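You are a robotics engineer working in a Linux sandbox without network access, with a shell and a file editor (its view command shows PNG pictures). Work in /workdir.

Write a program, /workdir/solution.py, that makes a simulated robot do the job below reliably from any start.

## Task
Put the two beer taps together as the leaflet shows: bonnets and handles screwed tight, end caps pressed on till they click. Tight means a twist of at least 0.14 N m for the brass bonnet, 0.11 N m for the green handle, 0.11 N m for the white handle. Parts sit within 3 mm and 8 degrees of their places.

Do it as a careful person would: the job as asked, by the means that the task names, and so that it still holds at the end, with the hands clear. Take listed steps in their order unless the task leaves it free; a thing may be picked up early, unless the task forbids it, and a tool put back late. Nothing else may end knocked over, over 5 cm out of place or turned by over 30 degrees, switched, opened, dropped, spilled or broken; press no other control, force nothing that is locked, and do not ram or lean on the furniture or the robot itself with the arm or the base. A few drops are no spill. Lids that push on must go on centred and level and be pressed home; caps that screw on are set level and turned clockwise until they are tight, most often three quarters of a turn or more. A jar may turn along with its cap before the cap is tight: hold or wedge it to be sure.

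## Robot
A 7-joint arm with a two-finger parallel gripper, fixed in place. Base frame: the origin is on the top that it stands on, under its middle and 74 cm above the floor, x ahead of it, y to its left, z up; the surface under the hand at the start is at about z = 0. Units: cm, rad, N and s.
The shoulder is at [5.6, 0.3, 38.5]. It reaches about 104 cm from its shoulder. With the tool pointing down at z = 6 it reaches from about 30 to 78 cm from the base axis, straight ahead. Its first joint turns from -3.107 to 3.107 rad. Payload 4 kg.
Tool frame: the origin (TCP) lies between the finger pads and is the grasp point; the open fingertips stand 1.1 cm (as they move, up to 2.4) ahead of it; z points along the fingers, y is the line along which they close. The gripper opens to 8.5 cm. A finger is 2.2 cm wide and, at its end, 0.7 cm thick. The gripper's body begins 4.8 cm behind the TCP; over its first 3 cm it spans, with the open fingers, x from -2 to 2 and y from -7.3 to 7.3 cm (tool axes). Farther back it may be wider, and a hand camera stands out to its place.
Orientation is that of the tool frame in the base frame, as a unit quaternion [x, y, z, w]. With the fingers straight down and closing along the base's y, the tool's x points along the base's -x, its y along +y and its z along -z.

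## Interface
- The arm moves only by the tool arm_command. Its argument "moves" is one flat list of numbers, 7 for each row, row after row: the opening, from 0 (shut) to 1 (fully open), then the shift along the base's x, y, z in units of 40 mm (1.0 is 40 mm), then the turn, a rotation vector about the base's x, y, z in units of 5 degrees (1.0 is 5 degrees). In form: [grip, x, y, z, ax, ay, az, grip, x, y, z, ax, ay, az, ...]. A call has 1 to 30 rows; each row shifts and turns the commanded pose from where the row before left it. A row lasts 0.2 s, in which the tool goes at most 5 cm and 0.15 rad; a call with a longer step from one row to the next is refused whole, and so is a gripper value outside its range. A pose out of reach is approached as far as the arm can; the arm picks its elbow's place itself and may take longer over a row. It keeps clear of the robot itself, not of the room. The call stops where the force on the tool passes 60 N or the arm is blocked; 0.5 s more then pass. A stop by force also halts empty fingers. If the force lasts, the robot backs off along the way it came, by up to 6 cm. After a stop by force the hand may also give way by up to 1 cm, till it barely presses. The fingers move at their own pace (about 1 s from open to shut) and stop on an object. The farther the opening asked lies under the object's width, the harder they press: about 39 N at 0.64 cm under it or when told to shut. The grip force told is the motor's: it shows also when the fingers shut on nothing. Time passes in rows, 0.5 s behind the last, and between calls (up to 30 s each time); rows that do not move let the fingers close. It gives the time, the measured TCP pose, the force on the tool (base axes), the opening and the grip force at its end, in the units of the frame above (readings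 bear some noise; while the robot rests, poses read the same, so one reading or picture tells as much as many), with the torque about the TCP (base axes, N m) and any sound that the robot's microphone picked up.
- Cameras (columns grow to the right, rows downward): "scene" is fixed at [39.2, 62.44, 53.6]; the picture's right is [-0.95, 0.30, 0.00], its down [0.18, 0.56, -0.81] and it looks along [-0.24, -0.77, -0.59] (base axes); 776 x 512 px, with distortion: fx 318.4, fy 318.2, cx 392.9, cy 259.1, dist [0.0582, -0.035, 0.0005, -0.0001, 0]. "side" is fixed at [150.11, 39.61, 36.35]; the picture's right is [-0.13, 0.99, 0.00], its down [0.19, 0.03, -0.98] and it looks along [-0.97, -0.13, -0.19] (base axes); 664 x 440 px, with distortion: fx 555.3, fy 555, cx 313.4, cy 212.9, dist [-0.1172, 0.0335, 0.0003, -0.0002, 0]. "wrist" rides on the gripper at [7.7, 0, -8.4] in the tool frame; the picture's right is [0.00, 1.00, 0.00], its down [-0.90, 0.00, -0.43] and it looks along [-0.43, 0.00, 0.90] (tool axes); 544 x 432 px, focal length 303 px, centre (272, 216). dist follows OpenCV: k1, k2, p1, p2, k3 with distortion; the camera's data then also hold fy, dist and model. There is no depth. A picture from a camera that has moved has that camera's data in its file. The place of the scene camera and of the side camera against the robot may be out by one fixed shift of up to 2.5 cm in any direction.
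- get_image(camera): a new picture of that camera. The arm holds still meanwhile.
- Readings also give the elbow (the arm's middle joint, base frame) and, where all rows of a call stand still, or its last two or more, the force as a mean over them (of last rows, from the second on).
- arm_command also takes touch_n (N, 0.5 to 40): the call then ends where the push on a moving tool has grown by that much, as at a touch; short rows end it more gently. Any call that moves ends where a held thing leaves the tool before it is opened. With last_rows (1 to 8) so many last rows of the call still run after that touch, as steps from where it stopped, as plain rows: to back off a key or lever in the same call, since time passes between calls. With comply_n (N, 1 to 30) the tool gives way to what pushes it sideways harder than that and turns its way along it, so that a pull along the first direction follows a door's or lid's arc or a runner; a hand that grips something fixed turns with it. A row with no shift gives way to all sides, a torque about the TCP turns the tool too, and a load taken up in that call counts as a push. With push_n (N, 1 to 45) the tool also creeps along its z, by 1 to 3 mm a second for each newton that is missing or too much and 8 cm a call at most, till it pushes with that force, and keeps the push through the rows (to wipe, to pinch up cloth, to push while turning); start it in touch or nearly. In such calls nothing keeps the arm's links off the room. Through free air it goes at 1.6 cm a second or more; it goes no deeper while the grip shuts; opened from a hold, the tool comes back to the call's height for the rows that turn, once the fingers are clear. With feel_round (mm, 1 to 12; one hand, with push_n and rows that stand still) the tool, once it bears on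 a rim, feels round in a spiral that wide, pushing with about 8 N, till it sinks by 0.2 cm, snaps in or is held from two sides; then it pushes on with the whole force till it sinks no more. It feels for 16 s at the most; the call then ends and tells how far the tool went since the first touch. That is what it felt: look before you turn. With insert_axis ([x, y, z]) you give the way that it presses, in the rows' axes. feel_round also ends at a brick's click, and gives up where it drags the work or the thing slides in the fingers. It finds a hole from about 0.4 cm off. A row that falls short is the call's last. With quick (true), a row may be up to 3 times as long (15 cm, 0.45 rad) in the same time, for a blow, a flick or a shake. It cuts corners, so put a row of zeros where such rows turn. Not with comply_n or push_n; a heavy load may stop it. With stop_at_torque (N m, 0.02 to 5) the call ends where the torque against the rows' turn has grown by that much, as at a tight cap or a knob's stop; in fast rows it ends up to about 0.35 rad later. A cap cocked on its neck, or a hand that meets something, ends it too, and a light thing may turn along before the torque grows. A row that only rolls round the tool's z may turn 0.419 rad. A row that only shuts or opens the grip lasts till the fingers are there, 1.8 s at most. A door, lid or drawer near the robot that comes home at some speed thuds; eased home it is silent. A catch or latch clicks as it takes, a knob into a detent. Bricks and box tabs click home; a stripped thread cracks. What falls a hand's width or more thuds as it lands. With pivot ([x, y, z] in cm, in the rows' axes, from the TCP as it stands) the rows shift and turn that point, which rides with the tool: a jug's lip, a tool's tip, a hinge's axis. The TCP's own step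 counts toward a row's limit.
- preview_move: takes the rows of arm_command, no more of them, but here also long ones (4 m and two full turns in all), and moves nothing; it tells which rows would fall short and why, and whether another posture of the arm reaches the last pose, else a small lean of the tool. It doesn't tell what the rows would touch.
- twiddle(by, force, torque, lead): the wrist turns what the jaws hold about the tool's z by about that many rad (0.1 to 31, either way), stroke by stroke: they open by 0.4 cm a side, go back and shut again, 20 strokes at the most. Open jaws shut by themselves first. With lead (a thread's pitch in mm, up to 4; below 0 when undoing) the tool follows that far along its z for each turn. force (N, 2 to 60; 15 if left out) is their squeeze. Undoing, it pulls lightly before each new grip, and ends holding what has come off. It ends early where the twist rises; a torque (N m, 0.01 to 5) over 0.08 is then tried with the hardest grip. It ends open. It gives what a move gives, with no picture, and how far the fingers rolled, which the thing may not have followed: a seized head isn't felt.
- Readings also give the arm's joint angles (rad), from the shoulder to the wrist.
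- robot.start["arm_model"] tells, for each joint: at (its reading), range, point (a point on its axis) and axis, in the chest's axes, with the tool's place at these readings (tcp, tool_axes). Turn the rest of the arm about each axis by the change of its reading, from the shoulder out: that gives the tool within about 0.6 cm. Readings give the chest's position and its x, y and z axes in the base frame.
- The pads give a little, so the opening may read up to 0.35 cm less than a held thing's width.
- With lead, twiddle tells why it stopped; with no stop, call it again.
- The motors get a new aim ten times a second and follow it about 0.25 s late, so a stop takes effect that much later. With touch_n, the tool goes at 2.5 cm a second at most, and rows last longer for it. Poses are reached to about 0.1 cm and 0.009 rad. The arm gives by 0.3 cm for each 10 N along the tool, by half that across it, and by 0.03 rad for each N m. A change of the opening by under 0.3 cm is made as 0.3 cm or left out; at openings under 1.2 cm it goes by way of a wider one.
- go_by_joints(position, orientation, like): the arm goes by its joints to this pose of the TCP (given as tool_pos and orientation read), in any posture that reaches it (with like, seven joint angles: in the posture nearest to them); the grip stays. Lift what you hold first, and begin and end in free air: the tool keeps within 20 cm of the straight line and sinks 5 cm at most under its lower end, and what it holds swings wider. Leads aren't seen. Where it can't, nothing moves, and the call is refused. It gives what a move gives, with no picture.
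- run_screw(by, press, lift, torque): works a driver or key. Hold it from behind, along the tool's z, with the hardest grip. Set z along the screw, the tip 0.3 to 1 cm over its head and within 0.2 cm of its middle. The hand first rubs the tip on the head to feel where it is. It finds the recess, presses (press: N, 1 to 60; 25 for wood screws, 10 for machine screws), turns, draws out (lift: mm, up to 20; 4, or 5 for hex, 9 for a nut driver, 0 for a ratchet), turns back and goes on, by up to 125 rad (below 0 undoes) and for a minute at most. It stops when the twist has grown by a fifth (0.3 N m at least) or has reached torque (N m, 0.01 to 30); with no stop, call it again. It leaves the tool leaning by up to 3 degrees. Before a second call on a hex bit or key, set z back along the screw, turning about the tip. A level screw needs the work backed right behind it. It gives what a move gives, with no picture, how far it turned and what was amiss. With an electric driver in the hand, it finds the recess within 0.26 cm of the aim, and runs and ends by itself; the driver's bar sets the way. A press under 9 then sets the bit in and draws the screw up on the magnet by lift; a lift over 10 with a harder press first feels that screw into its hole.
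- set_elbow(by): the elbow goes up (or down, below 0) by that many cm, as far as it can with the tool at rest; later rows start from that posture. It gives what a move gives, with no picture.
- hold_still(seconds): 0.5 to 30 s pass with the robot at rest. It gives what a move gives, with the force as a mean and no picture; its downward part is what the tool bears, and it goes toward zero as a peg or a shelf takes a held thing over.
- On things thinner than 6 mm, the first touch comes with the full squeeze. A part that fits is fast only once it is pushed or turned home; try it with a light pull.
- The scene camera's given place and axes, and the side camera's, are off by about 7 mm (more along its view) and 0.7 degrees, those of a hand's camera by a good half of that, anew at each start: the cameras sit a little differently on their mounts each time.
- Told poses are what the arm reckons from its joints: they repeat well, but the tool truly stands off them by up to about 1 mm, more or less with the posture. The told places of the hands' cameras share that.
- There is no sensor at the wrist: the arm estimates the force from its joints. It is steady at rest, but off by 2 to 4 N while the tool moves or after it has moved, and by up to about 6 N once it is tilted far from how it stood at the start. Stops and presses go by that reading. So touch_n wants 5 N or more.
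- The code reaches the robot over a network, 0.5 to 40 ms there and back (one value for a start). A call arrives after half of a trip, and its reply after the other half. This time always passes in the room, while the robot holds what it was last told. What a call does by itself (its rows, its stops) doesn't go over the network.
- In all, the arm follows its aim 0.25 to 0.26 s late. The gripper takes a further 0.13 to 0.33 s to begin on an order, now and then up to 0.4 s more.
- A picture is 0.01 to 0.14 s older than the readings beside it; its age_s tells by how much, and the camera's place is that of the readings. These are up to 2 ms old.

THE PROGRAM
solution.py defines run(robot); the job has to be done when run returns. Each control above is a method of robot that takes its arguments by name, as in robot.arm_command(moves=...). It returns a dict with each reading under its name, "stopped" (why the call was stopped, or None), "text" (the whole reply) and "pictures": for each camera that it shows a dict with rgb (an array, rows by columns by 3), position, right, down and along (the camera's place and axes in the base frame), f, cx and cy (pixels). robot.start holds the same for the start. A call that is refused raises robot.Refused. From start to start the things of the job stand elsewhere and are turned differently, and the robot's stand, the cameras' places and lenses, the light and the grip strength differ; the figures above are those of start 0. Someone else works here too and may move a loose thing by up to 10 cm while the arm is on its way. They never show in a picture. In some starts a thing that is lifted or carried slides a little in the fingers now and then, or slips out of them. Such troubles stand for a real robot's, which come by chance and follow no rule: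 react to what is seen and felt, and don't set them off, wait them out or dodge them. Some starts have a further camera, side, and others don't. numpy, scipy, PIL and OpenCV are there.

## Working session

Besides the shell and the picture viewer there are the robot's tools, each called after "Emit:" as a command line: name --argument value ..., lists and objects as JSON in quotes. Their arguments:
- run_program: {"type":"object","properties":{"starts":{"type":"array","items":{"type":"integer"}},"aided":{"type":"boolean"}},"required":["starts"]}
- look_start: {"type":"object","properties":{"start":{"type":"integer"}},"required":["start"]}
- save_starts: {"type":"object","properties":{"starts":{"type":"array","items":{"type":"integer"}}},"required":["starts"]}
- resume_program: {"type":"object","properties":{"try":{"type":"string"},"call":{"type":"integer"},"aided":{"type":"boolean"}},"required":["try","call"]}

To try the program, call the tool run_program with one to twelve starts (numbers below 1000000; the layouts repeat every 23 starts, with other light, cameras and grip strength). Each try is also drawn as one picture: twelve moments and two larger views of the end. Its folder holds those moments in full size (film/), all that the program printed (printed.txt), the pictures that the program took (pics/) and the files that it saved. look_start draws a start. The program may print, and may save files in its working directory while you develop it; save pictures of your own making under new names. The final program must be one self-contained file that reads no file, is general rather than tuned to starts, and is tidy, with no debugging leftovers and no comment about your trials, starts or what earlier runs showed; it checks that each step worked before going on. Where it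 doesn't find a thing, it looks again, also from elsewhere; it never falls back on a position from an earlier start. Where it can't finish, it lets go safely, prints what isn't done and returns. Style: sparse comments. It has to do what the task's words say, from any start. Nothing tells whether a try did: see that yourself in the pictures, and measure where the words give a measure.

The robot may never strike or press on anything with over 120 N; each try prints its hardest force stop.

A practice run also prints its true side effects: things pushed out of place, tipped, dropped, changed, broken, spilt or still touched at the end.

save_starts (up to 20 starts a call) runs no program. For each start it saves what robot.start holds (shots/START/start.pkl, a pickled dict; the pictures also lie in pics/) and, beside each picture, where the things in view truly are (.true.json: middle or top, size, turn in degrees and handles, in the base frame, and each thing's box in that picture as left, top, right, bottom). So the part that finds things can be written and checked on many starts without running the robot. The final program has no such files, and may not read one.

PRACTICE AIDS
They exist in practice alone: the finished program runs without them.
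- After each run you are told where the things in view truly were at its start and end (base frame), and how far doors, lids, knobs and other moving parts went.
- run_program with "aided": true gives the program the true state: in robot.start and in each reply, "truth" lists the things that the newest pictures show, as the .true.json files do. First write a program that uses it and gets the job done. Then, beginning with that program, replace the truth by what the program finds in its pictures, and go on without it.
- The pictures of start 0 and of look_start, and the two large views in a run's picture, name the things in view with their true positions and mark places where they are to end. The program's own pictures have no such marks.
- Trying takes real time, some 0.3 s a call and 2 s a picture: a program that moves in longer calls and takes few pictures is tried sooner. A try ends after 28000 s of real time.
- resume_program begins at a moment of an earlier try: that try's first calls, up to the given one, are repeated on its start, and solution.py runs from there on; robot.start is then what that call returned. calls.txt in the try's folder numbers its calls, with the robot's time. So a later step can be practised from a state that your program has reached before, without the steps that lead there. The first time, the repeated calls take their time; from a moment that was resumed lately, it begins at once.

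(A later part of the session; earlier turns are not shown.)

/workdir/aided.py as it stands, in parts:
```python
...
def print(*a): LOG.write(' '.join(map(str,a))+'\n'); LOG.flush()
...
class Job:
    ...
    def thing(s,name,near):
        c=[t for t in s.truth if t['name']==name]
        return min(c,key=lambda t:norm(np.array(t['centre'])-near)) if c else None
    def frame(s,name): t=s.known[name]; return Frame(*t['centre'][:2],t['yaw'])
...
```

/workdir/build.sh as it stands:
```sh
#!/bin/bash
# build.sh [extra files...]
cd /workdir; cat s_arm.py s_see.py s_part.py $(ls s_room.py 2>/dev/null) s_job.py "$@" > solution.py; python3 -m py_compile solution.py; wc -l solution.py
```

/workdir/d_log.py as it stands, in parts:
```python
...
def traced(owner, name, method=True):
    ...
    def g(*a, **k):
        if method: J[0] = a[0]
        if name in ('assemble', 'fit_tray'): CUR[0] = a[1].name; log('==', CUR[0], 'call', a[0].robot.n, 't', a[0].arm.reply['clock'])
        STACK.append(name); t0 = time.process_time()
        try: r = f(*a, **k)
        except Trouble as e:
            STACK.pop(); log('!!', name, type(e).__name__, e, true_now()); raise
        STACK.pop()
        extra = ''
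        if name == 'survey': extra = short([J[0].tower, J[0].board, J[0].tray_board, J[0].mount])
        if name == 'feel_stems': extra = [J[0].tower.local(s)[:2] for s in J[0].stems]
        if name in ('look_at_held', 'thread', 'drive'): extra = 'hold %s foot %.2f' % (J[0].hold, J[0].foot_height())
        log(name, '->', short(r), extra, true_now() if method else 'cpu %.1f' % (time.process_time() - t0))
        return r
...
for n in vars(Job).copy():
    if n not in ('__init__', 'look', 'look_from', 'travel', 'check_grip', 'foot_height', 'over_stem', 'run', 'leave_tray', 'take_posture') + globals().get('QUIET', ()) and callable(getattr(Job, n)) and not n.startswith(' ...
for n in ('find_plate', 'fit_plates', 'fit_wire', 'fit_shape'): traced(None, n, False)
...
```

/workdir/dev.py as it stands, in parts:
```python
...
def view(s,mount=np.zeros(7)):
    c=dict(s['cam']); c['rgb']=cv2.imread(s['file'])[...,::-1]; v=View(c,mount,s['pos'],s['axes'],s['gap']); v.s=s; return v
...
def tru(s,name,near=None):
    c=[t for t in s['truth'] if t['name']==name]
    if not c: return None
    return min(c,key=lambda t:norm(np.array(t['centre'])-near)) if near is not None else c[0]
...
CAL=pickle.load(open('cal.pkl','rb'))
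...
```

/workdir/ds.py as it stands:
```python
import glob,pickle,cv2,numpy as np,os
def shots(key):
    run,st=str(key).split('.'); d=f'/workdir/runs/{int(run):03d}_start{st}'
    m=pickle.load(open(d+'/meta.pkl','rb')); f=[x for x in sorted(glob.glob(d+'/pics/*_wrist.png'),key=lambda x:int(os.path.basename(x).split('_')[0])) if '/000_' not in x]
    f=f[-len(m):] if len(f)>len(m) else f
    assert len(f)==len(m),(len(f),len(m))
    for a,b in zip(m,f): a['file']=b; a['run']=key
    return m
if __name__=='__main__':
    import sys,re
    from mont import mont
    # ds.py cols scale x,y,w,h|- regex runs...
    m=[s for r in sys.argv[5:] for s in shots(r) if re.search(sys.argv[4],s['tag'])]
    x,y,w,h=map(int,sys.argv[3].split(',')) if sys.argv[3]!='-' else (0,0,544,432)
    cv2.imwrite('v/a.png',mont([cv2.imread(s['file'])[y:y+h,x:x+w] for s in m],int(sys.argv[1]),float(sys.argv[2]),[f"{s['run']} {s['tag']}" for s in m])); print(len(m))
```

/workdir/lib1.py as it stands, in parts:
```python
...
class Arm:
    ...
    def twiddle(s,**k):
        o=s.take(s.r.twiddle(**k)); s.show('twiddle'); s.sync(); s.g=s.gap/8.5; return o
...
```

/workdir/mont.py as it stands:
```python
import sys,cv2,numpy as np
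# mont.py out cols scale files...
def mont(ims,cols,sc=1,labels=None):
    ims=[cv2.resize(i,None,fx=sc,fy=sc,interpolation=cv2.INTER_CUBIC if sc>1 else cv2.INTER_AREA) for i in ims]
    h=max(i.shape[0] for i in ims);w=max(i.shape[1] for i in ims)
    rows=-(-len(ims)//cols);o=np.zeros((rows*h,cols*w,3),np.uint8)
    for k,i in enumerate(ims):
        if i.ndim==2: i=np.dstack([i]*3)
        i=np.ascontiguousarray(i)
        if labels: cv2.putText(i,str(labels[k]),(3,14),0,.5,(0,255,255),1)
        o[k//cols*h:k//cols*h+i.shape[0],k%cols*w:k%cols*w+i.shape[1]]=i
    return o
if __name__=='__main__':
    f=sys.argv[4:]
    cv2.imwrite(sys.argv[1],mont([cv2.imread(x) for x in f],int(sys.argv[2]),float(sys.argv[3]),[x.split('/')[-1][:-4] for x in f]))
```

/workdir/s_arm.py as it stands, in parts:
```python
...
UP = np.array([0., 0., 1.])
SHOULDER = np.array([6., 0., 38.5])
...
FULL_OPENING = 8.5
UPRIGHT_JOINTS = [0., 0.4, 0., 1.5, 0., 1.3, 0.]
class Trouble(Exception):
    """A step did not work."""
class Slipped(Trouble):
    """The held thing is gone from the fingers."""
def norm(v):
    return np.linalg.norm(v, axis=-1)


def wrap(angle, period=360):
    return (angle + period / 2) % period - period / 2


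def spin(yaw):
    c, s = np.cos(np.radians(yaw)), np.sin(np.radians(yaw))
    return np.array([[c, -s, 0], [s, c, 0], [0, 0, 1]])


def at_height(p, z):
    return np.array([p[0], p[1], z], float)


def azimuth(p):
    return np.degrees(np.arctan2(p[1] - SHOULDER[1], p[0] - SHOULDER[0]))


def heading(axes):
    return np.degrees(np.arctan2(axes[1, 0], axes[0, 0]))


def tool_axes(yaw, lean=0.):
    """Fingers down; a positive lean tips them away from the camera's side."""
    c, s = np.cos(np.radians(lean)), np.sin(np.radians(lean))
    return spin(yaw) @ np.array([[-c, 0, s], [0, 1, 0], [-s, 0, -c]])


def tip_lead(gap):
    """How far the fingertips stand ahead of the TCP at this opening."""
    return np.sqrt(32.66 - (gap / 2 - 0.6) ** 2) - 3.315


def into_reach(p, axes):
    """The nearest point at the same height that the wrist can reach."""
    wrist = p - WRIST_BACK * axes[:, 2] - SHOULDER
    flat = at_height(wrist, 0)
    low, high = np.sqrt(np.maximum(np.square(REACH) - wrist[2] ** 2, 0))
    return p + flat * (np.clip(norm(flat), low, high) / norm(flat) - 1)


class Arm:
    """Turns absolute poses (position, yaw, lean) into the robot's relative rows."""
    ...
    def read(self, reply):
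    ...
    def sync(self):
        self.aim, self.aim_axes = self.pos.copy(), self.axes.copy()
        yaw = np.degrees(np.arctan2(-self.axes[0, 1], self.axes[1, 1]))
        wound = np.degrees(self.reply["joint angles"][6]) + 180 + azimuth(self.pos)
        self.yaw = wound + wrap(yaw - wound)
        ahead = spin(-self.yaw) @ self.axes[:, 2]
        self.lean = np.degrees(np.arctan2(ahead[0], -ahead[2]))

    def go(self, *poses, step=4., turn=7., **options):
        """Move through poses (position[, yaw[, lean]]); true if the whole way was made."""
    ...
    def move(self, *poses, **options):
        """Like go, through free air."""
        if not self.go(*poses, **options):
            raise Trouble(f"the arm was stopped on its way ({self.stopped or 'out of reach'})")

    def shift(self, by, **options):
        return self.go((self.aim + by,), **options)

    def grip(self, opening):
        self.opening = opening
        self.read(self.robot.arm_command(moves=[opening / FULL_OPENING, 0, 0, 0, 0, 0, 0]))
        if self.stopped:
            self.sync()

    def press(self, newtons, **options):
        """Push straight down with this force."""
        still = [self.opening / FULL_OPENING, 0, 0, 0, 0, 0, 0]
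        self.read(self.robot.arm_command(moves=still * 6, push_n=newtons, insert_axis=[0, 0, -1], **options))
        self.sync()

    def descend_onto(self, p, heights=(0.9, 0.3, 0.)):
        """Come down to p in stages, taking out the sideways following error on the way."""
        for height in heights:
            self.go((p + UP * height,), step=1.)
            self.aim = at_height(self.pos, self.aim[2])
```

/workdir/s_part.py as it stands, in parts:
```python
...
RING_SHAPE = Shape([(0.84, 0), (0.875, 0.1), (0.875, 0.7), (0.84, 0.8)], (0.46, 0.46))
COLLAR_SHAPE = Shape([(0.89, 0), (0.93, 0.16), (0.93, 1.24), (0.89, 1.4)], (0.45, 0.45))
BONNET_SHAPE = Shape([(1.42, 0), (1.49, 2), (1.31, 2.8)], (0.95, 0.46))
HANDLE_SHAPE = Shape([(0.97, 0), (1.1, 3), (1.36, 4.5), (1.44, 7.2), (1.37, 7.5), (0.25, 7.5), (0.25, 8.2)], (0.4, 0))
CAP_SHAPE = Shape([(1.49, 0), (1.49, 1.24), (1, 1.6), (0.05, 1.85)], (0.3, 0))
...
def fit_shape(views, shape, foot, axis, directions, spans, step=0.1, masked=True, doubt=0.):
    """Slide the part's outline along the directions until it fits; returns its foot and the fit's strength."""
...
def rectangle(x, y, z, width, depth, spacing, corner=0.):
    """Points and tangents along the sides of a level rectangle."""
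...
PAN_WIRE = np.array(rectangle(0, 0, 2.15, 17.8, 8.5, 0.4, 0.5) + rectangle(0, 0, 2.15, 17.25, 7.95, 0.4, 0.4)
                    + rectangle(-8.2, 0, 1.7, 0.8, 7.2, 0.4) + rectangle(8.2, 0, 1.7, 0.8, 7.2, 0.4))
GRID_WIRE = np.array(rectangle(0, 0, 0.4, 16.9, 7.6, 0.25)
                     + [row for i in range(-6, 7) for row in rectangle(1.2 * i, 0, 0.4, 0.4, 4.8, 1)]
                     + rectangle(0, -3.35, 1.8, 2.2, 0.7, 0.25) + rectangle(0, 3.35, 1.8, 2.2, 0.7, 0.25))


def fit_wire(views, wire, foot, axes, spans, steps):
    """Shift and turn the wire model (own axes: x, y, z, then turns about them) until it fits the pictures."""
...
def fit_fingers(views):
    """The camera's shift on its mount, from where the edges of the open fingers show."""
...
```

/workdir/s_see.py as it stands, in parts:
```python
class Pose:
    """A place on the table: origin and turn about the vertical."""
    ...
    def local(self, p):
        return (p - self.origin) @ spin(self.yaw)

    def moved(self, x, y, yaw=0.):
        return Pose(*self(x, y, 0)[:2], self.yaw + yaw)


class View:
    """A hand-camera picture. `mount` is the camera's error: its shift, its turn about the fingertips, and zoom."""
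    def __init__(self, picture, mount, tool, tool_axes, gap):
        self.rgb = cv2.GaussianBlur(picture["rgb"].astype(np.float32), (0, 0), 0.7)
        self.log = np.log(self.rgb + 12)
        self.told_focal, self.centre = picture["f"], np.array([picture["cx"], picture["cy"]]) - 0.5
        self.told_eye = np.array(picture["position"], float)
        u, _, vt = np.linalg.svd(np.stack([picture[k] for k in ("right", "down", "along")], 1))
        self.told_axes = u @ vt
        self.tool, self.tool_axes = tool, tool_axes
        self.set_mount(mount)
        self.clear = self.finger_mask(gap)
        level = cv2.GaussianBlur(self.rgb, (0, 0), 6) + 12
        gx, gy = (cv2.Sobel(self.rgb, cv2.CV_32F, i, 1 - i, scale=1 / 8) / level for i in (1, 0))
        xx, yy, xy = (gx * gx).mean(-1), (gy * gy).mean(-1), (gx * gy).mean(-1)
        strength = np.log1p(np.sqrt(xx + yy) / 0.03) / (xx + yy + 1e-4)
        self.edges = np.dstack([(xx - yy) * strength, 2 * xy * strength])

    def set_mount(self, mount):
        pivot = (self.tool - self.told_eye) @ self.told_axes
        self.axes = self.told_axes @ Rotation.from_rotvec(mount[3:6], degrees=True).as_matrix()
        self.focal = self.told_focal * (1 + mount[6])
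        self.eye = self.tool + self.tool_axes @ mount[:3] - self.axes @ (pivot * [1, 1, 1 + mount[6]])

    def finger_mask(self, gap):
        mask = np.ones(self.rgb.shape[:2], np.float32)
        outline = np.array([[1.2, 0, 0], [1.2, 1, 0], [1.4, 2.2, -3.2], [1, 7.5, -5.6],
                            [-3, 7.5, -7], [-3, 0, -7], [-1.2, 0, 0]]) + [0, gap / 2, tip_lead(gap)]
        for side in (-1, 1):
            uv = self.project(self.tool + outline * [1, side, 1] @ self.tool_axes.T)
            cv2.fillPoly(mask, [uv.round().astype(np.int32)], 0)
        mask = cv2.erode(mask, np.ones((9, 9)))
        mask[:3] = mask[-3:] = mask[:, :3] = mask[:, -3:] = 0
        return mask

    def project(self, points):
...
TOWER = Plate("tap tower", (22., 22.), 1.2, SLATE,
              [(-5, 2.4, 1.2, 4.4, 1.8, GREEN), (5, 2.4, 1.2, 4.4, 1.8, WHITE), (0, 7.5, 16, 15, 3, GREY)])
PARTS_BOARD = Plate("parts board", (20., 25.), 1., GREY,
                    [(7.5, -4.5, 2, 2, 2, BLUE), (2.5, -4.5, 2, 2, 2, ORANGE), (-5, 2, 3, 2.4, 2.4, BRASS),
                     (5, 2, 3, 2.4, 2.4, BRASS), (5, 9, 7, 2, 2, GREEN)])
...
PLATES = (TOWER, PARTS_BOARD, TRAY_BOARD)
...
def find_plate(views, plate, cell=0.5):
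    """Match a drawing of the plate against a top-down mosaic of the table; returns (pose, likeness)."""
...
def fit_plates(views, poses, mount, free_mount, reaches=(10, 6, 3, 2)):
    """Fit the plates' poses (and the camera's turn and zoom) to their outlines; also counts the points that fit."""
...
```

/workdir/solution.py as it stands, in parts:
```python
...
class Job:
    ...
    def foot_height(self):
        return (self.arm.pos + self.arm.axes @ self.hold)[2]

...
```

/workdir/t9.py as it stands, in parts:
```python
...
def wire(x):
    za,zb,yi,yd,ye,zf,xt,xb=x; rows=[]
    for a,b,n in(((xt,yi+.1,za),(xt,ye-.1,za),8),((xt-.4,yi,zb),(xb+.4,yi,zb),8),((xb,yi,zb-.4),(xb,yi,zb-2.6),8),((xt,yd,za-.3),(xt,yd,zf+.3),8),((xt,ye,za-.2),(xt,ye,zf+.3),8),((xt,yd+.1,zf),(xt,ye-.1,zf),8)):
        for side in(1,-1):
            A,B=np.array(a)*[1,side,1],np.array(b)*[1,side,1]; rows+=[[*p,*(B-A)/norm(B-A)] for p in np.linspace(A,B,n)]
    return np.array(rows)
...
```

View /workdir/runs/025_start0/film.png

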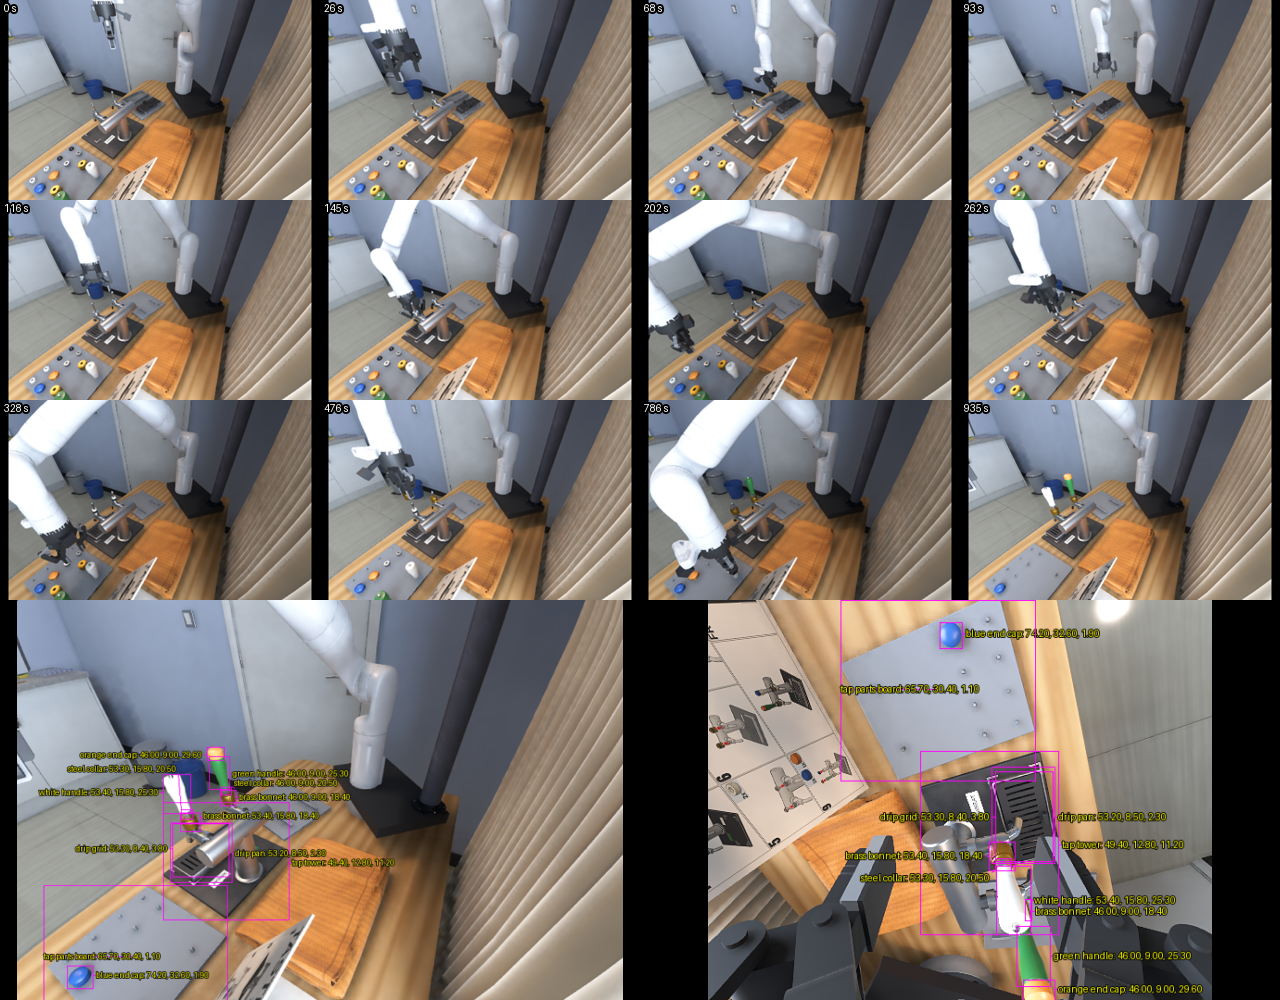

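```bash
cd /workdir && cat t6.py; cat t2.py; grep -n "grid\|#\(6\|7\|8\|9\)[0-9] " runs/025_start10/log.txt | cut -c1-170 | head -40
```

```text
from dev import *
import sys
ims=[]
for r in sys.argv[1:]:
    m=shots(r); mount=CAL[r][1] if r in CAL else m[10]['mount']; T=Pose(*CAL[r][0]['tap tower']) if r in CAL else None
    m=[s for s in m if 'find_tray' in s['tag']]
    for a,b in zip(m[::2],m[1::2]):
        vs=[view(a,mount),view(b,mount)]; name=a['tag'].split(' ',1)[1]; t=tru(b,name); pan=name=='drip pan'; W=PAN_WIRE if pan else GRID_WIRE
        ax=spin(wrap(t['yaw']-45,180)+45); f=np.array(t['centre'])-UP*(1.1 if pan else .9)
        f2,a2,sc=fit_wire(vs,W,f,ax,[.4,.4,.6,1,1,2],[.2,.2,.3,2,2,2])
        print(r,name,f,(f2-f)@ax,Rotation.from_matrix(ax.T@a2).as_rotvec(degrees=True),'%.2f'%sc,'tilt',t['tilt'])
        if not pan and len(ims)<6: ims+=[overlay(v,f2+W[:,:3]@a2.T,130,2) for v in vs]
cv2.imwrite('v/a.png',mont(ims,2))
from dev import *
out={}
for r in RUNS+['25.0','25.10']:
    m=shots(r); vs=[view(s) for s in m[:7]]; t=time.time(); poses={}; txt=''
    mount=np.r_[fit_fingers(vs[:3]),0,0,0,0]; t1=time.time()-t; m7=fit_fingers(vs)
    vs=[view(s,mount) for s in m[:7]]
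    for p,n in zip(PLATES,('tap tower','tap parts board','drip tray board')):
        poses[p.name],l=find_plate(vs[:3],p); txt+='%.2f '%l
    poses,mount,sup=fit_plates(vs,poses,mount,True); T=poses['tap tower']
    d='runs/%03d_start%s/'%(int(r.split('.')[0]),r.split('.')[1]); L=open(d+('log.txt' if r!='22.1' else 'printed.txt')).read()
    st=[T.local(np.array(x.split(),float))[:2] for x in re.findall(r'stem \[([^]]*)\]',L)]
    print(r,txt,'%.1f'%t1,mount[:6],'%.4f'%mount[6],m7-mount[:3],list(sup.values()),*st)
    out[r]=({k:(*v.origin[:2],v.yaw) for k,v in poses.items()},mount,st)
pickle.dump(out,open('cal.pkl','wb'))
19:== drip grid call 62 t 98.1
23:    #75 arm {'touch_n': 6} [57.13  3.65  5.98] F [1.2, 0.7, 4.6] gap 2.2   stopped in row 8: the force on the tool changed by as much as was aske 
24:    #77 arm {'touch_n': 5} [57.33  3.45  5.98] F [0.6, -1.0, 2.6] gap 2.2   stopped in row 3: the force on the tool changed by as much as was aske 
30:    #92 arm {'touch_n': 6} [57.15  3.58  6.09] F [3.1, -1.4, 3.0] gap 2.2   stopped in row 8: the force on the tool changed by as much as was aske 
31:    #94 arm {'touch_n': 5} [57.32  3.5   6.08] F [0.9, -0.5, 1.6] gap 2.2   stopped in row 3: the force on the tool changed by as much as was aske 
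```

```bash
cd /workdir && cat > t6.py <<'EOF'
from dev import *
import sys
ims=[]
G2=GRID_WIRE[-(13*2*(5+1)+2*2*(9+3)):]
print(len(G2),len(GRID_WIRE))
for r in sys.argv[1:]:
    m=shots(r); mount=CAL[r][1] if r in CAL else m[10]['mount']
    m=[s for s in m if 'find_tray' in s['tag']]
    for a,b in zip(m[::2],m[1::2]):
        vs=[view(a,mount),view(b,mount)]; name=a['tag'].split(' ',1)[1]; t=tru(b,name); pan=name=='drip pan'
        if pan: continue
        ax=spin(wrap(t['yaw']-45,180)+45); f=np.array(t['centre'])-UP*(1.1 if pan else .9)
        for W in (GRID_WIRE,G2):
            f2,a2,sc=fit_wire(vs,W,f+ax@[.5,.3,.1],ax,[1.5,1.5,.6,1,1,4],[.2,.2,.3,2,2,2])
            print(r,name,f,(f2-f)@ax,Rotation.from_matrix(ax.T@a2).as_rotvec(degrees=True),'%.2f'%sc,'tilt',t['tilt'])
EOF
python3 t6.py 25.0 25.10
```

```text
204 402
25.0 drip grid [28.7 -1.9  2.2] [-0.03 -0.04  0.04] [-1.25  0.12  0.5 ] 1.38 tilt 0
25.0 drip grid [28.7 -1.9  2.2] [-0.04 -0.35  0.06] [ 0.25 -0.12  0.38] 1.32 tilt 0
25.0 drip grid [53.4  8.4  2.9] [-0.09  0.06 -0.05] [ 3.25  0.25 -0.5 ] 1.67 tilt 0
25.0 drip grid [53.4  8.4  2.9] [-0.1   0.03 -0.11] [-1.    0.25 -0.25] 1.55 tilt 0
25.0 drip grid [53.3  8.4  2.9] [-0.07  0.02 -0.07] [ 3.5  -0.12  0.13] 1.78 tilt 0
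25.0 drip grid [53.3  8.4  2.9] [-0.06  0.07 -0.11] [-1.38  0.12  0.12] 1.59 tilt 0
25.0 drip grid [53.3  8.4  2.9] [-0.09 -0.08 -0.11] [-0.    0.5   0.25] 1.66 tilt 0
25.0 drip grid [53.3  8.4  2.9] [-0.07 -0.   -0.11] [-1.38  0.25  0.38] 1.56 tilt 0
25.10 drip grid [26.5 -2.8  2.2] [0.12 0.03 0.01] [-1.   -0.12  0.5 ] 1.52 tilt 0
25.10 drip grid [26.5 -2.8  2.2] [ 0.13 -0.29  0.02] [ 1.   -0.12  0.5 ] 1.48 tilt 0
25.10 drip grid [54.2  5.9  3.2] [ 0.08  0.14 -0.05] [2.75 0.   0.  ] 1.54 tilt 4
25.10 drip grid [54.2  5.9  3.2] [ 0.08  0.12 -0.05] [ 4.13 -0.38 -0.25] 1.66 tilt 4
25.10 drip grid [54.3  5.8  2.9] [ 0.1   0.11 -0.01] [ 4.25 -0.38 -0.25] 1.76 tilt 0
25.10 drip grid [54.3  5.8  2.9] [ 0.14  0.12 -0.01] [-1.12 -0.25  0.12] 1.55 tilt 0
25.10 drip grid [54.3  5.9  2.9] [0.13 0.06 0.04] [3.87 0.   0.12] 1.80 tilt 0
25.10 drip grid [54.3  5.9  2.9] [0.1  0.14 0.01] [-1.   -0.38  0.25] 1.55 tilt 0
25.10 drip grid [54.1  6.   3.2] [ 0.09  0.09 -0.01] [ 2.88 -0.5  -0.37] 1.49 tilt 4
25.10 drip grid [54.1  6.   3.2] [ 0.09  0.08 -0.03] [ 4.13 -0.38 -0.38] 1.58 tilt 4
25.10 drip grid [54.2  5.8  2.9] [ 0.13  0.01 -0.01] [ 0.5  -0.    0.25] 1.71 tilt 0
25.10 drip grid [54.2  5.8  2.9] [ 0.15  0.09 -0.01] [-1.12 -0.25 -0.13] 1.55 tilt 0
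25.10 drip grid [54.3  5.8  2.9] [0.08 0.05 0.01] [-0.   0.5  0.5] 1.70 tilt 0
25.10 drip grid [54.3  5.8  2.9] [ 0.08  0.06 -0.01] [-0.38 -0.25  0.25] 1.57 tilt 0
```

```bash
cd /workdir && python3 - <<'EOF'
import re
s=open('s_see.py').read()
s=s.replace("""        self.tool, self.tool_axes = tool, tool_axes
        self.set_mount(mount)
        self.clear = self.finger_mask(gap)
""","""        self.tool, self.tool_axes, self.gap = tool, tool_axes, gap
        self.set_mount(mount)
        self.mask_fingers()
""")
s=s.replace("def finger_mask(self, gap):","def mask_fingers(self):").replace("+ [0, gap / 2, tip_lead(gap)]","+ [0, self.gap / 2, tip_lead(self.gap)]")
s=s.replace("""        mask = cv2.erode(mask, np.ones((9, 9)))
        mask[:3] = mask[-3:] = mask[:, :3] = mask[:, -3:] = 0
        return mask
""","""        self.clear = cv2.erode(mask, np.ones((9, 9)), borderValue=0)
""")
open('s_see.py','w').write(s)

s=open('s_part.py').read()
s=s.replace("""GRID_WIRE = np.array(rectangle(0, 0, 0.4, 16.9, 7.6, 0.25)
                     + [row for i in range(-6, 7) for row in rectangle(1.2 * i, 0, 0.4, 0.4, 4.8, 1)]
                     + rectangle(0, -3.35, 1.8, 2.2, 0.7, 0.25) + rectangle(0, 3.35, 1.8, 2.2, 0.7, 0.25))
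""","""GRID_DETAIL = np.array([row for i in range(-6, 7) for row in rectangle(1.2 * i, 0, 0.4, 0.4, 4.8, 1)]
                       + rectangle(0, -3.35, 1.8, 2.2, 0.7, 0.25) + rectangle(0, 3.35, 1.8, 2.2, 0.7, 0.25))
GRID_WIRE = np.vstack([rectangle(0, 0, 0.4, 16.9, 7.6, 0.25), GRID_DETAIL])
""")
open('s_part.py','w').write(s)
EOF
cat > s_job.py <<'EOF'


STEM_PLACES = ((-5, -0.5), (5, -0.5))
STEM_WIDTH, STEM_STEP, STEM_TIP, PIN_TIP = 0.8, 21.1, 22.4, 29.4
TRAY_PLACE = (0, -5.75)

# slot: its place on the board; seat: the height of its foot when home; grip: where the fingertips go on it.
Tray = namedtuple("Tray", "name wire detail slot seat grip width turn lean")
PAN = Tray("drip pan", PAN_WIRE, PAN_WIRE, (0, -6.45, 1), 1.2, (0, -4.13, 0.8), 0.27, 180, 0)
GRID = Tray("drip grid", GRID_WIRE, GRID_DETAIL, (0, 6, 2.2), 2.9, (0, -3.32, 0.85), 2.2, 90, 15)

# hold: the fingertips' height over its foot; seat and top: its foot and upper face when home.
Kind = namedtuple("Kind", "shape width hold seat top torque")
SEAL = Kind(RING_SHAPE, 1.78, 0.08, 17.7, 18.5, 0)
RING = Kind(RING_SHAPE, 1.78, 0.08, 18.5, 19.3, 0)
BONNET = Kind(BONNET_SHAPE, 3., 0.8, 17., 19.8, 0.25)
COLLAR = Kind(COLLAR_SHAPE, 1.89, 0.1, 19.8, 21.2, 0)
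HANDLE = Kind(HANDLE_SHAPE, 2.86, 4.8, 21.2, 28.7, 0.19)
CAP = Kind(CAP_SHAPE, 3., 0.1, 28.7, 30.55, 0)

Part = namedtuple("Part", "name kind tap slot")
PARTS = [Part("first seal", SEAL, 0, (-7.5, -10)), Part("second seal", SEAL, 1, (-2.5, -10)),
         Part("first friction ring", RING, 0, (2.5, -10)), Part("second friction ring", RING, 1, (7.5, -10)),
         Part("first bonnet", BONNET, 0, (-5, 2)), Part("second bonnet", BONNET, 1, (5, 2)),
         Part("first collar", COLLAR, 0, (-7.5, -4.5)), Part("second collar", COLLAR, 1, (-2.5, -4.5)),
         Part("green handle", HANDLE, 0, (5, 9)), Part("white handle", HANDLE, 1, (-5, 9)),
         Part("orange cap", CAP, 0, (2.5, -4.5)), Part("blue cap", CAP, 1, (7.5, -4.5))]


def polar(radius, angle, z):
    return at_height(SHOULDER, z) + spin(angle)[:, 0] * radius


class Job:
    def __init__(self, robot):
        self.robot, self.arm = robot, Arm(robot)
        self.mount = np.zeros(7)
        self.skyline = STEM_TIP
        self.stem_places = np.array([(*place, 0.) for place in STEM_PLACES])
        self.done = []

    def look(self):
        arm = self.arm
        return View(self.robot.get_image(camera="wrist")["pictures"]["wrist"], self.mount, arm.pos, arm.axes, arm.gap)

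    def look_from(self, *pose):
        self.arm.move(pose)
        return self.look()

    def travel(self, p, yaw, lean=0., hang=2.5):
        """Go to a pose by way of a height at which what hangs below the tool clears the taps."""
        z, here = self.skyline + 2 + hang, self.arm.aim
        self.arm.move((at_height(here, max(z, here[2])),), (at_height(p, max(z, p[2])), yaw, lean), (p,))

    def check_grip(self, width):
        if abs(self.arm.gap - width) > max(0.12, 0.12 * width):
            raise Slipped("it is not in the fingers")

    def take_posture(self):
        arm = self.arm
        arm.opening = FULL_OPENING
        arm.move((at_height(arm.aim, 40),))
        joints = np.array(UPRIGHT_JOINTS) + np.radians([-20, 0, 0, 0, 0, 0, 0])
        arm.read(self.robot.go_by_joints(position=polar(36, -20, 40).tolist(), like=joints.tolist(),
                                         orientation=Rotation.from_matrix(tool_axes(160)).as_quat().tolist()))
        arm.sync()

    def find_plates(self):
        """Look over the table for the tower and the two boards, from further places if need be."""
        views = []
        for places in (((32, -20), (46, 10), (60, 30)), ((50, 50), (62, 5), (48, -25), (34, -55))):
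            self.travel(polar(*places[0], 40), places[0][1] + 180, -12)
            views += [self.look_from(polar(radius, angle, 40), angle + 180, -12) for radius, angle in places]
            if not self.mount.any():
                self.mount[:3] = fit_fingers(views)
                for view in views:
                    view.set_mount(self.mount)
                    view.mask_fingers()
            found = {plate.name: find_plate(views, plate) for plate in PLATES}
            missing = [name for name, (_, likeness) in found.items() if likeness < 0.55]
            if not missing:
                return views, {name: pose for name, (pose, _) in found.items()}
        raise Trouble(f"the {missing[0]} is nowhere to be seen")

    def survey(self):
        """Measure the plates, and the camera's error on its mount, from all round the tower."""
        views, poses = self.find_plates()
        over = poses[TOWER.name](0, -2, self.skyline + 10)
        views += [self.look_from(over, azimuth(over) + turn, 0) for turn in (310, 225, 135, 50)]
        poses, self.mount, support = fit_plates(views, poses, self.mount, True)
        if min(support.values()) < 60:
            raise Trouble("the outlines of the tower and the boards are unclear")
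        self.tower, self.board, self.tray_board = (poses[plate.name] for plate in PLATES)

    def stem(self, tap, z):
        return self.tower(self.stem_places[tap]) + UP * z

    def feel_stems(self):
        """Pinch each stem from two sides to learn just where the tool meets it."""
        arm = self.arm
        arm.opening = 2.4
        for tap, turns in enumerate(((90, 180), (180, 90))):
            self.travel(self.stem(tap, 26), self.tower.yaw + turns[0])
            for turn in turns:
                for _ in range(3):
                    arm.move((self.stem(tap, 22), self.tower.yaw + turn))
                    arm.grip(0.2)
                    if abs(arm.gap - STEM_WIDTH) > 0.2:
                        raise Trouble("a tap's stem is not where it was seen")
                    across = spin(turn)[:, 1]
                    miss = (self.tower.local(arm.pos) - self.stem_places[tap]) @ across
                    self.stem_places[tap] += across * miss
                    arm.grip(2.4)
                    if abs(miss) < 0.08:
                        break

    def find_tray(self, tray, foot, yaw):
        """Look at the pan or grid from two sides; returns its foot and axes, and the views."""
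        arm = self.arm
        arm.opening = FULL_OPENING
        for wide in (False, True, False):
            guess = Pose(*foot[:2], yaw)
            height, out = (self.skyline + 5, 4) if wide else (18, 6.5)
            poses = [(guess(side * 6, -out, height), yaw + 90 + side * 35, 8) for side in (1, -1)]
            if wide or arm.aim[2] > 20:
                self.travel(*poses[0])
            views = [self.look_from(*pose) for pose in poses]
            axes = spin(yaw)
            if wide:
                foot, axes, _ = fit_wire(views, tray.wire[::3], foot, axes, [11, 11, 0, 0, 0, 45], [.4, .4, 1, 1, 1, 3])
            near, axes, strength = fit_wire(views, tray.wire, foot, axes, [1.5, 1.5, .6, 1, 1, 4], [.2, .2, .3, 2, 2, 2])
            if strength > 1 and not wide:
                return near, axes, views
            if wide:
                foot, yaw = near, heading(axes)
        raise Trouble(f"the {tray.name} is nowhere to be seen")

    def grasp_tray(self, tray, foot, axes):
        arm = self.arm
        yaw = heading(axes) + tray.turn
        p = foot + axes @ tray.grip - tool_axes(yaw, tray.lean)[:, 2] * tip_lead(tray.width)
        arm.opening = tray.width + 1.5
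        arm.move((p + axes @ [0, -4, 8], yaw, tray.lean), (p + UP * 3.5,))
        arm.descend_onto(p)
        arm.grip(max(0., tray.width - 0.8))
        self.check_grip(tray.width)

    def set_tray_down(self, tray, place, far):
        """Carry it in under the spouts, land it a little to the back and draw it to the front stops."""
        arm = self.arm
        yaw, back = place.yaw + tray.turn, spin(place.yaw)[:, 1]
        p = place(*tray.grip) + UP * tray.seat - tool_axes(yaw, tray.lean)[:, 2] * tip_lead(tray.width) + 0.1 * back
        if far:
            arm.move((at_height(arm.aim, p[2] + 4.5),), (p - 6 * back + UP * 4.2, yaw), (p + UP * 2,))
        else:
            arm.move((at_height(arm.aim, p[2] + 2),), (p + UP * 2, yaw))
        arm.descend_onto(p + UP * 1.5, (0.2, 0))
        arm.go((p - UP,), step=0.3, touch_n=6)
        self.check_grip(tray.width)
        if not arm.shift(-0.55 * back, step=0.05, touch_n=5):
            arm.shift(0.08 * back)
        arm.shift(-UP * 0.6, step=0.2, touch_n=5)
        if arm.pos[2] > p[2] + 0.2:
            arm.press(8, feel_round=4)

    def leave_tray(self, tray, yaw):
        arm = self.arm
        arm.grip(tray.width + 1.3)
        arm.move((arm.aim + UP * 3,), (arm.aim + spin(yaw) @ [0, -6, 9],))

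    def fit_tray(self, tray):
        foot, yaw = self.tray_board(*tray.slot), self.tray_board.yaw
        for _ in range(8):
            foot, axes, views = self.find_tray(tray, foot, yaw)
            yaw, place = heading(axes), self.tower.moved(*TRAY_PLACE)
            far = norm(place.local(foot)[:2]) > 3
            if not far:
                foot, axes, _ = fit_wire(views, tray.detail, foot, axes, [.1, .1, .1, 4, 1, 1], [.1, .1, .1, 1, 1, 1])
                seen = fit_plates(views, {TOWER.name: self.tower}, self.mount, False, (5, 3, 2))[0][TOWER.name]
                off = seen.moved(*TRAY_PLACE).local(foot) - UP * tray.seat
                if norm(off[:2]) < 0.3 and off[2] < 0.17 and axes[2, 2] > np.cos(np.radians(2.5)):
                    return
            try:
                self.grasp_tray(tray, foot, axes)
                self.set_tray_down(tray, place, far)
                foot, yaw = place(0, 0, tray.seat), place.yaw
            except Slipped:
                yaw = self.arm.yaw - tray.turn
                tips = self.arm.pos + self.arm.axes[:, 2] * tip_lead(tray.width)
                foot = at_height(tips - spin(yaw) @ tray.grip, foot[2])
            self.leave_tray(tray, yaw)
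        raise Trouble(f"the {tray.name} would not settle in its place")

    def pick(self, part, foot):
        """Take the part off the board; returns where its foot lies in the tool frame."""
        arm, kind = self.arm, part.kind
        arm.opening = kind.width + 1.4
        yaw = self.board.yaw + 90 if kind is BONNET else azimuth(foot) + 180

        def pose(lean):
            axes = tool_axes(yaw, lean)
            return foot + UP * (kind.hold + 0.02 * abs(lean)) - axes[:, 2] * tip_lead(kind.width), axes

        lean = next((a for a in range(0, -25, -1) if norm(into_reach(*pose(a)) - pose(a)[0]) == 0), -25)
        self.travel(pose(lean)[0] + UP * 7, yaw, lean)
        foot, strength = fit_shape([self.look()], kind.shape, foot, UP, np.eye(3)[:2], [1.2, 1.2])
        if strength < 0.65:
            raise Trouble(f"the {part.name} is not on the board")
        arm.descend_onto(pose(lean)[0])
        arm.grip(kind.width - 0.7)
        self.check_grip(kind.width)
        return (foot - arm.pos) @ arm.axes * [1, 0, 1]

    def foot(self):
        return self.arm.pos + self.arm.axes @ self.hold

    def over_stem(self, part, z, yaw=None):
        """The tool's place that has the held part's foot on the tap's axis at this height."""
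        axes = tool_axes(self.arm.yaw if yaw is None else yaw, self.arm.lean)
        return self.stem(part.tap, z) - axes @ self.hold

    def carry(self, part, z):
        """Lift the part and bring it over its tap, keeping away from the table's edge."""
        arm, yaw = self.arm, self.tower.yaw + 180
        arm.move((arm.aim + UP * 5,), step=2)
        goal = self.over_stem(part, z, yaw)
        height = max(goal[2], self.skyline + 2 + self.hold[2])
        x = self.tower.local(arm.aim)[0]
        between = self.tower(np.clip(x, 18, 22), 0, height) if x > 14 else at_height(arm.aim, height)
        arm.move((between,), (at_height(goal, height), yaw), (goal,))

    def look_at_held(self, part, depth):
        """See where the part sits in the fingers, allowing it to have slid up or down by depth."""
        self.check_grip(part.kind.width)
        view = self.look()
        seen, _ = fit_shape([view], part.kind.shape, self.foot(), UP, spin(self.arm.yaw).T, [1.4, 0.1, depth],
                            masked=False, doubt=0.1 * depth)
        self.hold = self.hold + (seen - self.foot()) @ self.arm.axes * [1, 0, 1]
        return view

    def feel_foot(self, part, tip):
        """Touch the tip with the rim of the part's foot to learn how far the foot hangs."""
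        arm = self.arm
        aside = spin(arm.yaw)[:, 1] * (part.kind.shape.profile[0][0] - 0.42)
        arm.descend_onto(self.over_stem(part, tip + 0.9) + aside, (0.4, 0))
        if not arm.go((self.over_stem(part, tip - 1) + aside,), step=0.25, touch_n=6):
            self.hold = self.hold + (tip - self.foot()[2]) * UP @ arm.axes
        arm.move((arm.aim + UP * 1.5,), (self.over_stem(part, tip + 1.5),))

    def thread(self, part):
        """Carry the part to its tap and slip it over the tip."""
        arm, kind = self.arm, part.kind
        tip = PIN_TIP if kind is CAP else STEM_TIP
        self.carry(part, tip + 2.2)
        for _ in range(4):
            self.look_at_held(part, 1.4)
            self.feel_foot(part, tip)
            self.look_at_held(part, 0)
            arm.descend_onto(self.over_stem(part, tip + 0.5), (0.3, 0))
            arm.go((self.over_stem(part, kind.seat - 0.6),), step=0.3, touch_n=7)
            if self.foot()[2] > tip - 0.3:
                arm.press(10, feel_round=3)
            if self.foot()[2] < tip - 0.25:
                return
            arm.move((arm.aim + UP,), (self.over_stem(part, tip + 2.2),))
        raise Trouble(f"the {part.name} would not go on its tap")

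    def work_down(self, part):
        """Twist the seal to and fro over the stem's step, then push it down."""
        arm, straight = self.arm, self.arm.yaw
        for n in range(14):
            if self.foot()[2] < STEM_STEP - 0.5:
                arm.go((self.over_stem(part, part.kind.seat - 1),), step=0.5)
                return
            yaw = straight - 25 * (-1) ** n
            arm.aim = arm.aim + 0.6 * at_height(arm.pos - self.over_stem(part, 0), 0)
            arm.go((self.over_stem(part, self.foot()[2] - 1 - 0.05 * n, yaw), yaw), step=0.3)

    def screw(self, part):
        arm = self.arm
        for _ in range(3):
            arm.read(self.robot.twiddle(by=28, force=20, torque=part.kind.torque, lead=1.25))
            arm.sync()
            arm.opening = arm.gap
            if "torque asked" in (arm.stopped or ""):
                return True
        return False

    def drive(self, part):
        """Take the held part home along the stem; false if a thread did not come tight."""
        arm, kind = self.arm, part.kind
        if kind is SEAL:
            self.work_down(part)
        elif kind is CAP:
            arm.press(16)
        else:
            for _ in range(2):
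                if self.foot()[2] > kind.seat + (0.85 if kind.torque else 0.3):
                    arm.press(10, feel_round=2)
        return self.screw(part) if kind.torque else True

    def click(self):
        """Press on, harder each time, until the cap is heard to snap."""
        arm = self.arm
        for newtons in (28, 37, 45):
            if "snap" not in arm.heard:
                arm.press(newtons)
        if "snap" not in arm.heard:
            arm.shift(-0.35 * UP, step=0.1)
        return "snap" in arm.heard

    def feel_top(self, part):
        """Let go and press the fingertips down astride the stem; returns the height where they stop."""
        arm, kind = self.arm, part.kind
        gap = 0.4 if kind is CAP else 1.2
        clear = (PIN_TIP if kind is CAP else STEM_TIP) + kind.shape.profile[-1][1] + 0.6
        arm.grip(kind.width + 1.2)
        arm.move((self.stem(part.tap, clear + tip_lead(gap)), self.tower.yaw + 180, 0))
        arm.grip(gap)
        arm.go((self.stem(part.tap, kind.top - 1.2 + tip_lead(gap)),), step=0.4, touch_n=16)
        if kind is CAP and arm.stopped and abs(arm.pos[2] - tip_lead(gap) - kind.top) < 0.5:
            self.click()
        top = arm.pos[2] - tip_lead(gap)
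        arm.shift(UP * 2)
        arm.grip(kind.width + 1.4)
        return top

    def regrip(self, part, foot_z):
        arm, kind = self.arm, part.kind
        self.hold = np.array([0, 0, tip_lead(kind.width) + kind.hold])
        arm.descend_onto(self.over_stem(part, foot_z), (0.5, 0))
        arm.grip(kind.width - 0.7)
        self.check_grip(kind.width)

    def assemble(self, part):
        arm, kind = self.arm, part.kind
        height = kind.top - kind.seat
        for _ in range(5):
            try:
                self.hold = self.pick(part, self.board(*part.slot, PARTS_BOARD.top))
                self.thread(part)
                arm.heard = ""
                for _ in range(4):
                    tight = self.drive(part)
                    top = self.feel_top(part)
                    if top < kind.top - 0.4:
                        raise Slipped(f"the {part.name} is not on its tap")
                    if top < kind.top + 0.25 and tight and (kind is not CAP or "snap" in arm.heard):
                        self.skyline = max(self.skyline, kind.seat + kind.shape.profile[-1][1])
                        return
                    self.regrip(part, top - height)
                raise Trouble(f"the {part.name} would not go home")
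            except Slipped:
                arm.grip(kind.width + 1.4)
        raise Trouble(f"the {part.name} keeps slipping")

    def run(self):
        self.take_posture()
        self.survey()
        for tray in (PAN, GRID):
            self.fit_tray(tray)
            self.done.append(tray.name)
        self.feel_stems()
        for part in PARTS:
            self.assemble(part)
            self.done.append(part.name)

    def withdraw(self):
        arm = self.arm
        arm.grip(min(arm.gap + 1.5, FULL_OPENING))
        arm.go((at_height(arm.aim, max(arm.aim[2], self.skyline + 10)),))


def run(robot):
    job = Job(robot)
    try:
        job.run()
    except (Trouble, robot.Refused) as trouble:
        left = [thing.name for thing in (PAN, GRID, *PARTS) if thing.name not in job.done]
        print(f"Stopped: {trouble}. Not done: {', '.join(left)}.")
    job.withdraw()
EOF
python3 - <<'EOF'
s=open('/workdir/d_log.py').read()
s=s.replace("[J[0].tower.local(s)[:2] for s in J[0].stems]","J[0].stem_places[:, :2].ravel()")
s=s.replace("('look_at_held', 'thread', 'drive')","('look_at_held', 'feel_foot', 'thread', 'drive')").replace("J[0].foot_height()","J[0].foot()[2]")
s=s.replace("'foot_height', 'over_stem'","'foot', 'stem', 'over_stem'")
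open('/workdir/d_log.py','w').write(s)
EOF
./build.sh d_log.py
```

```text
955 solution.py
```

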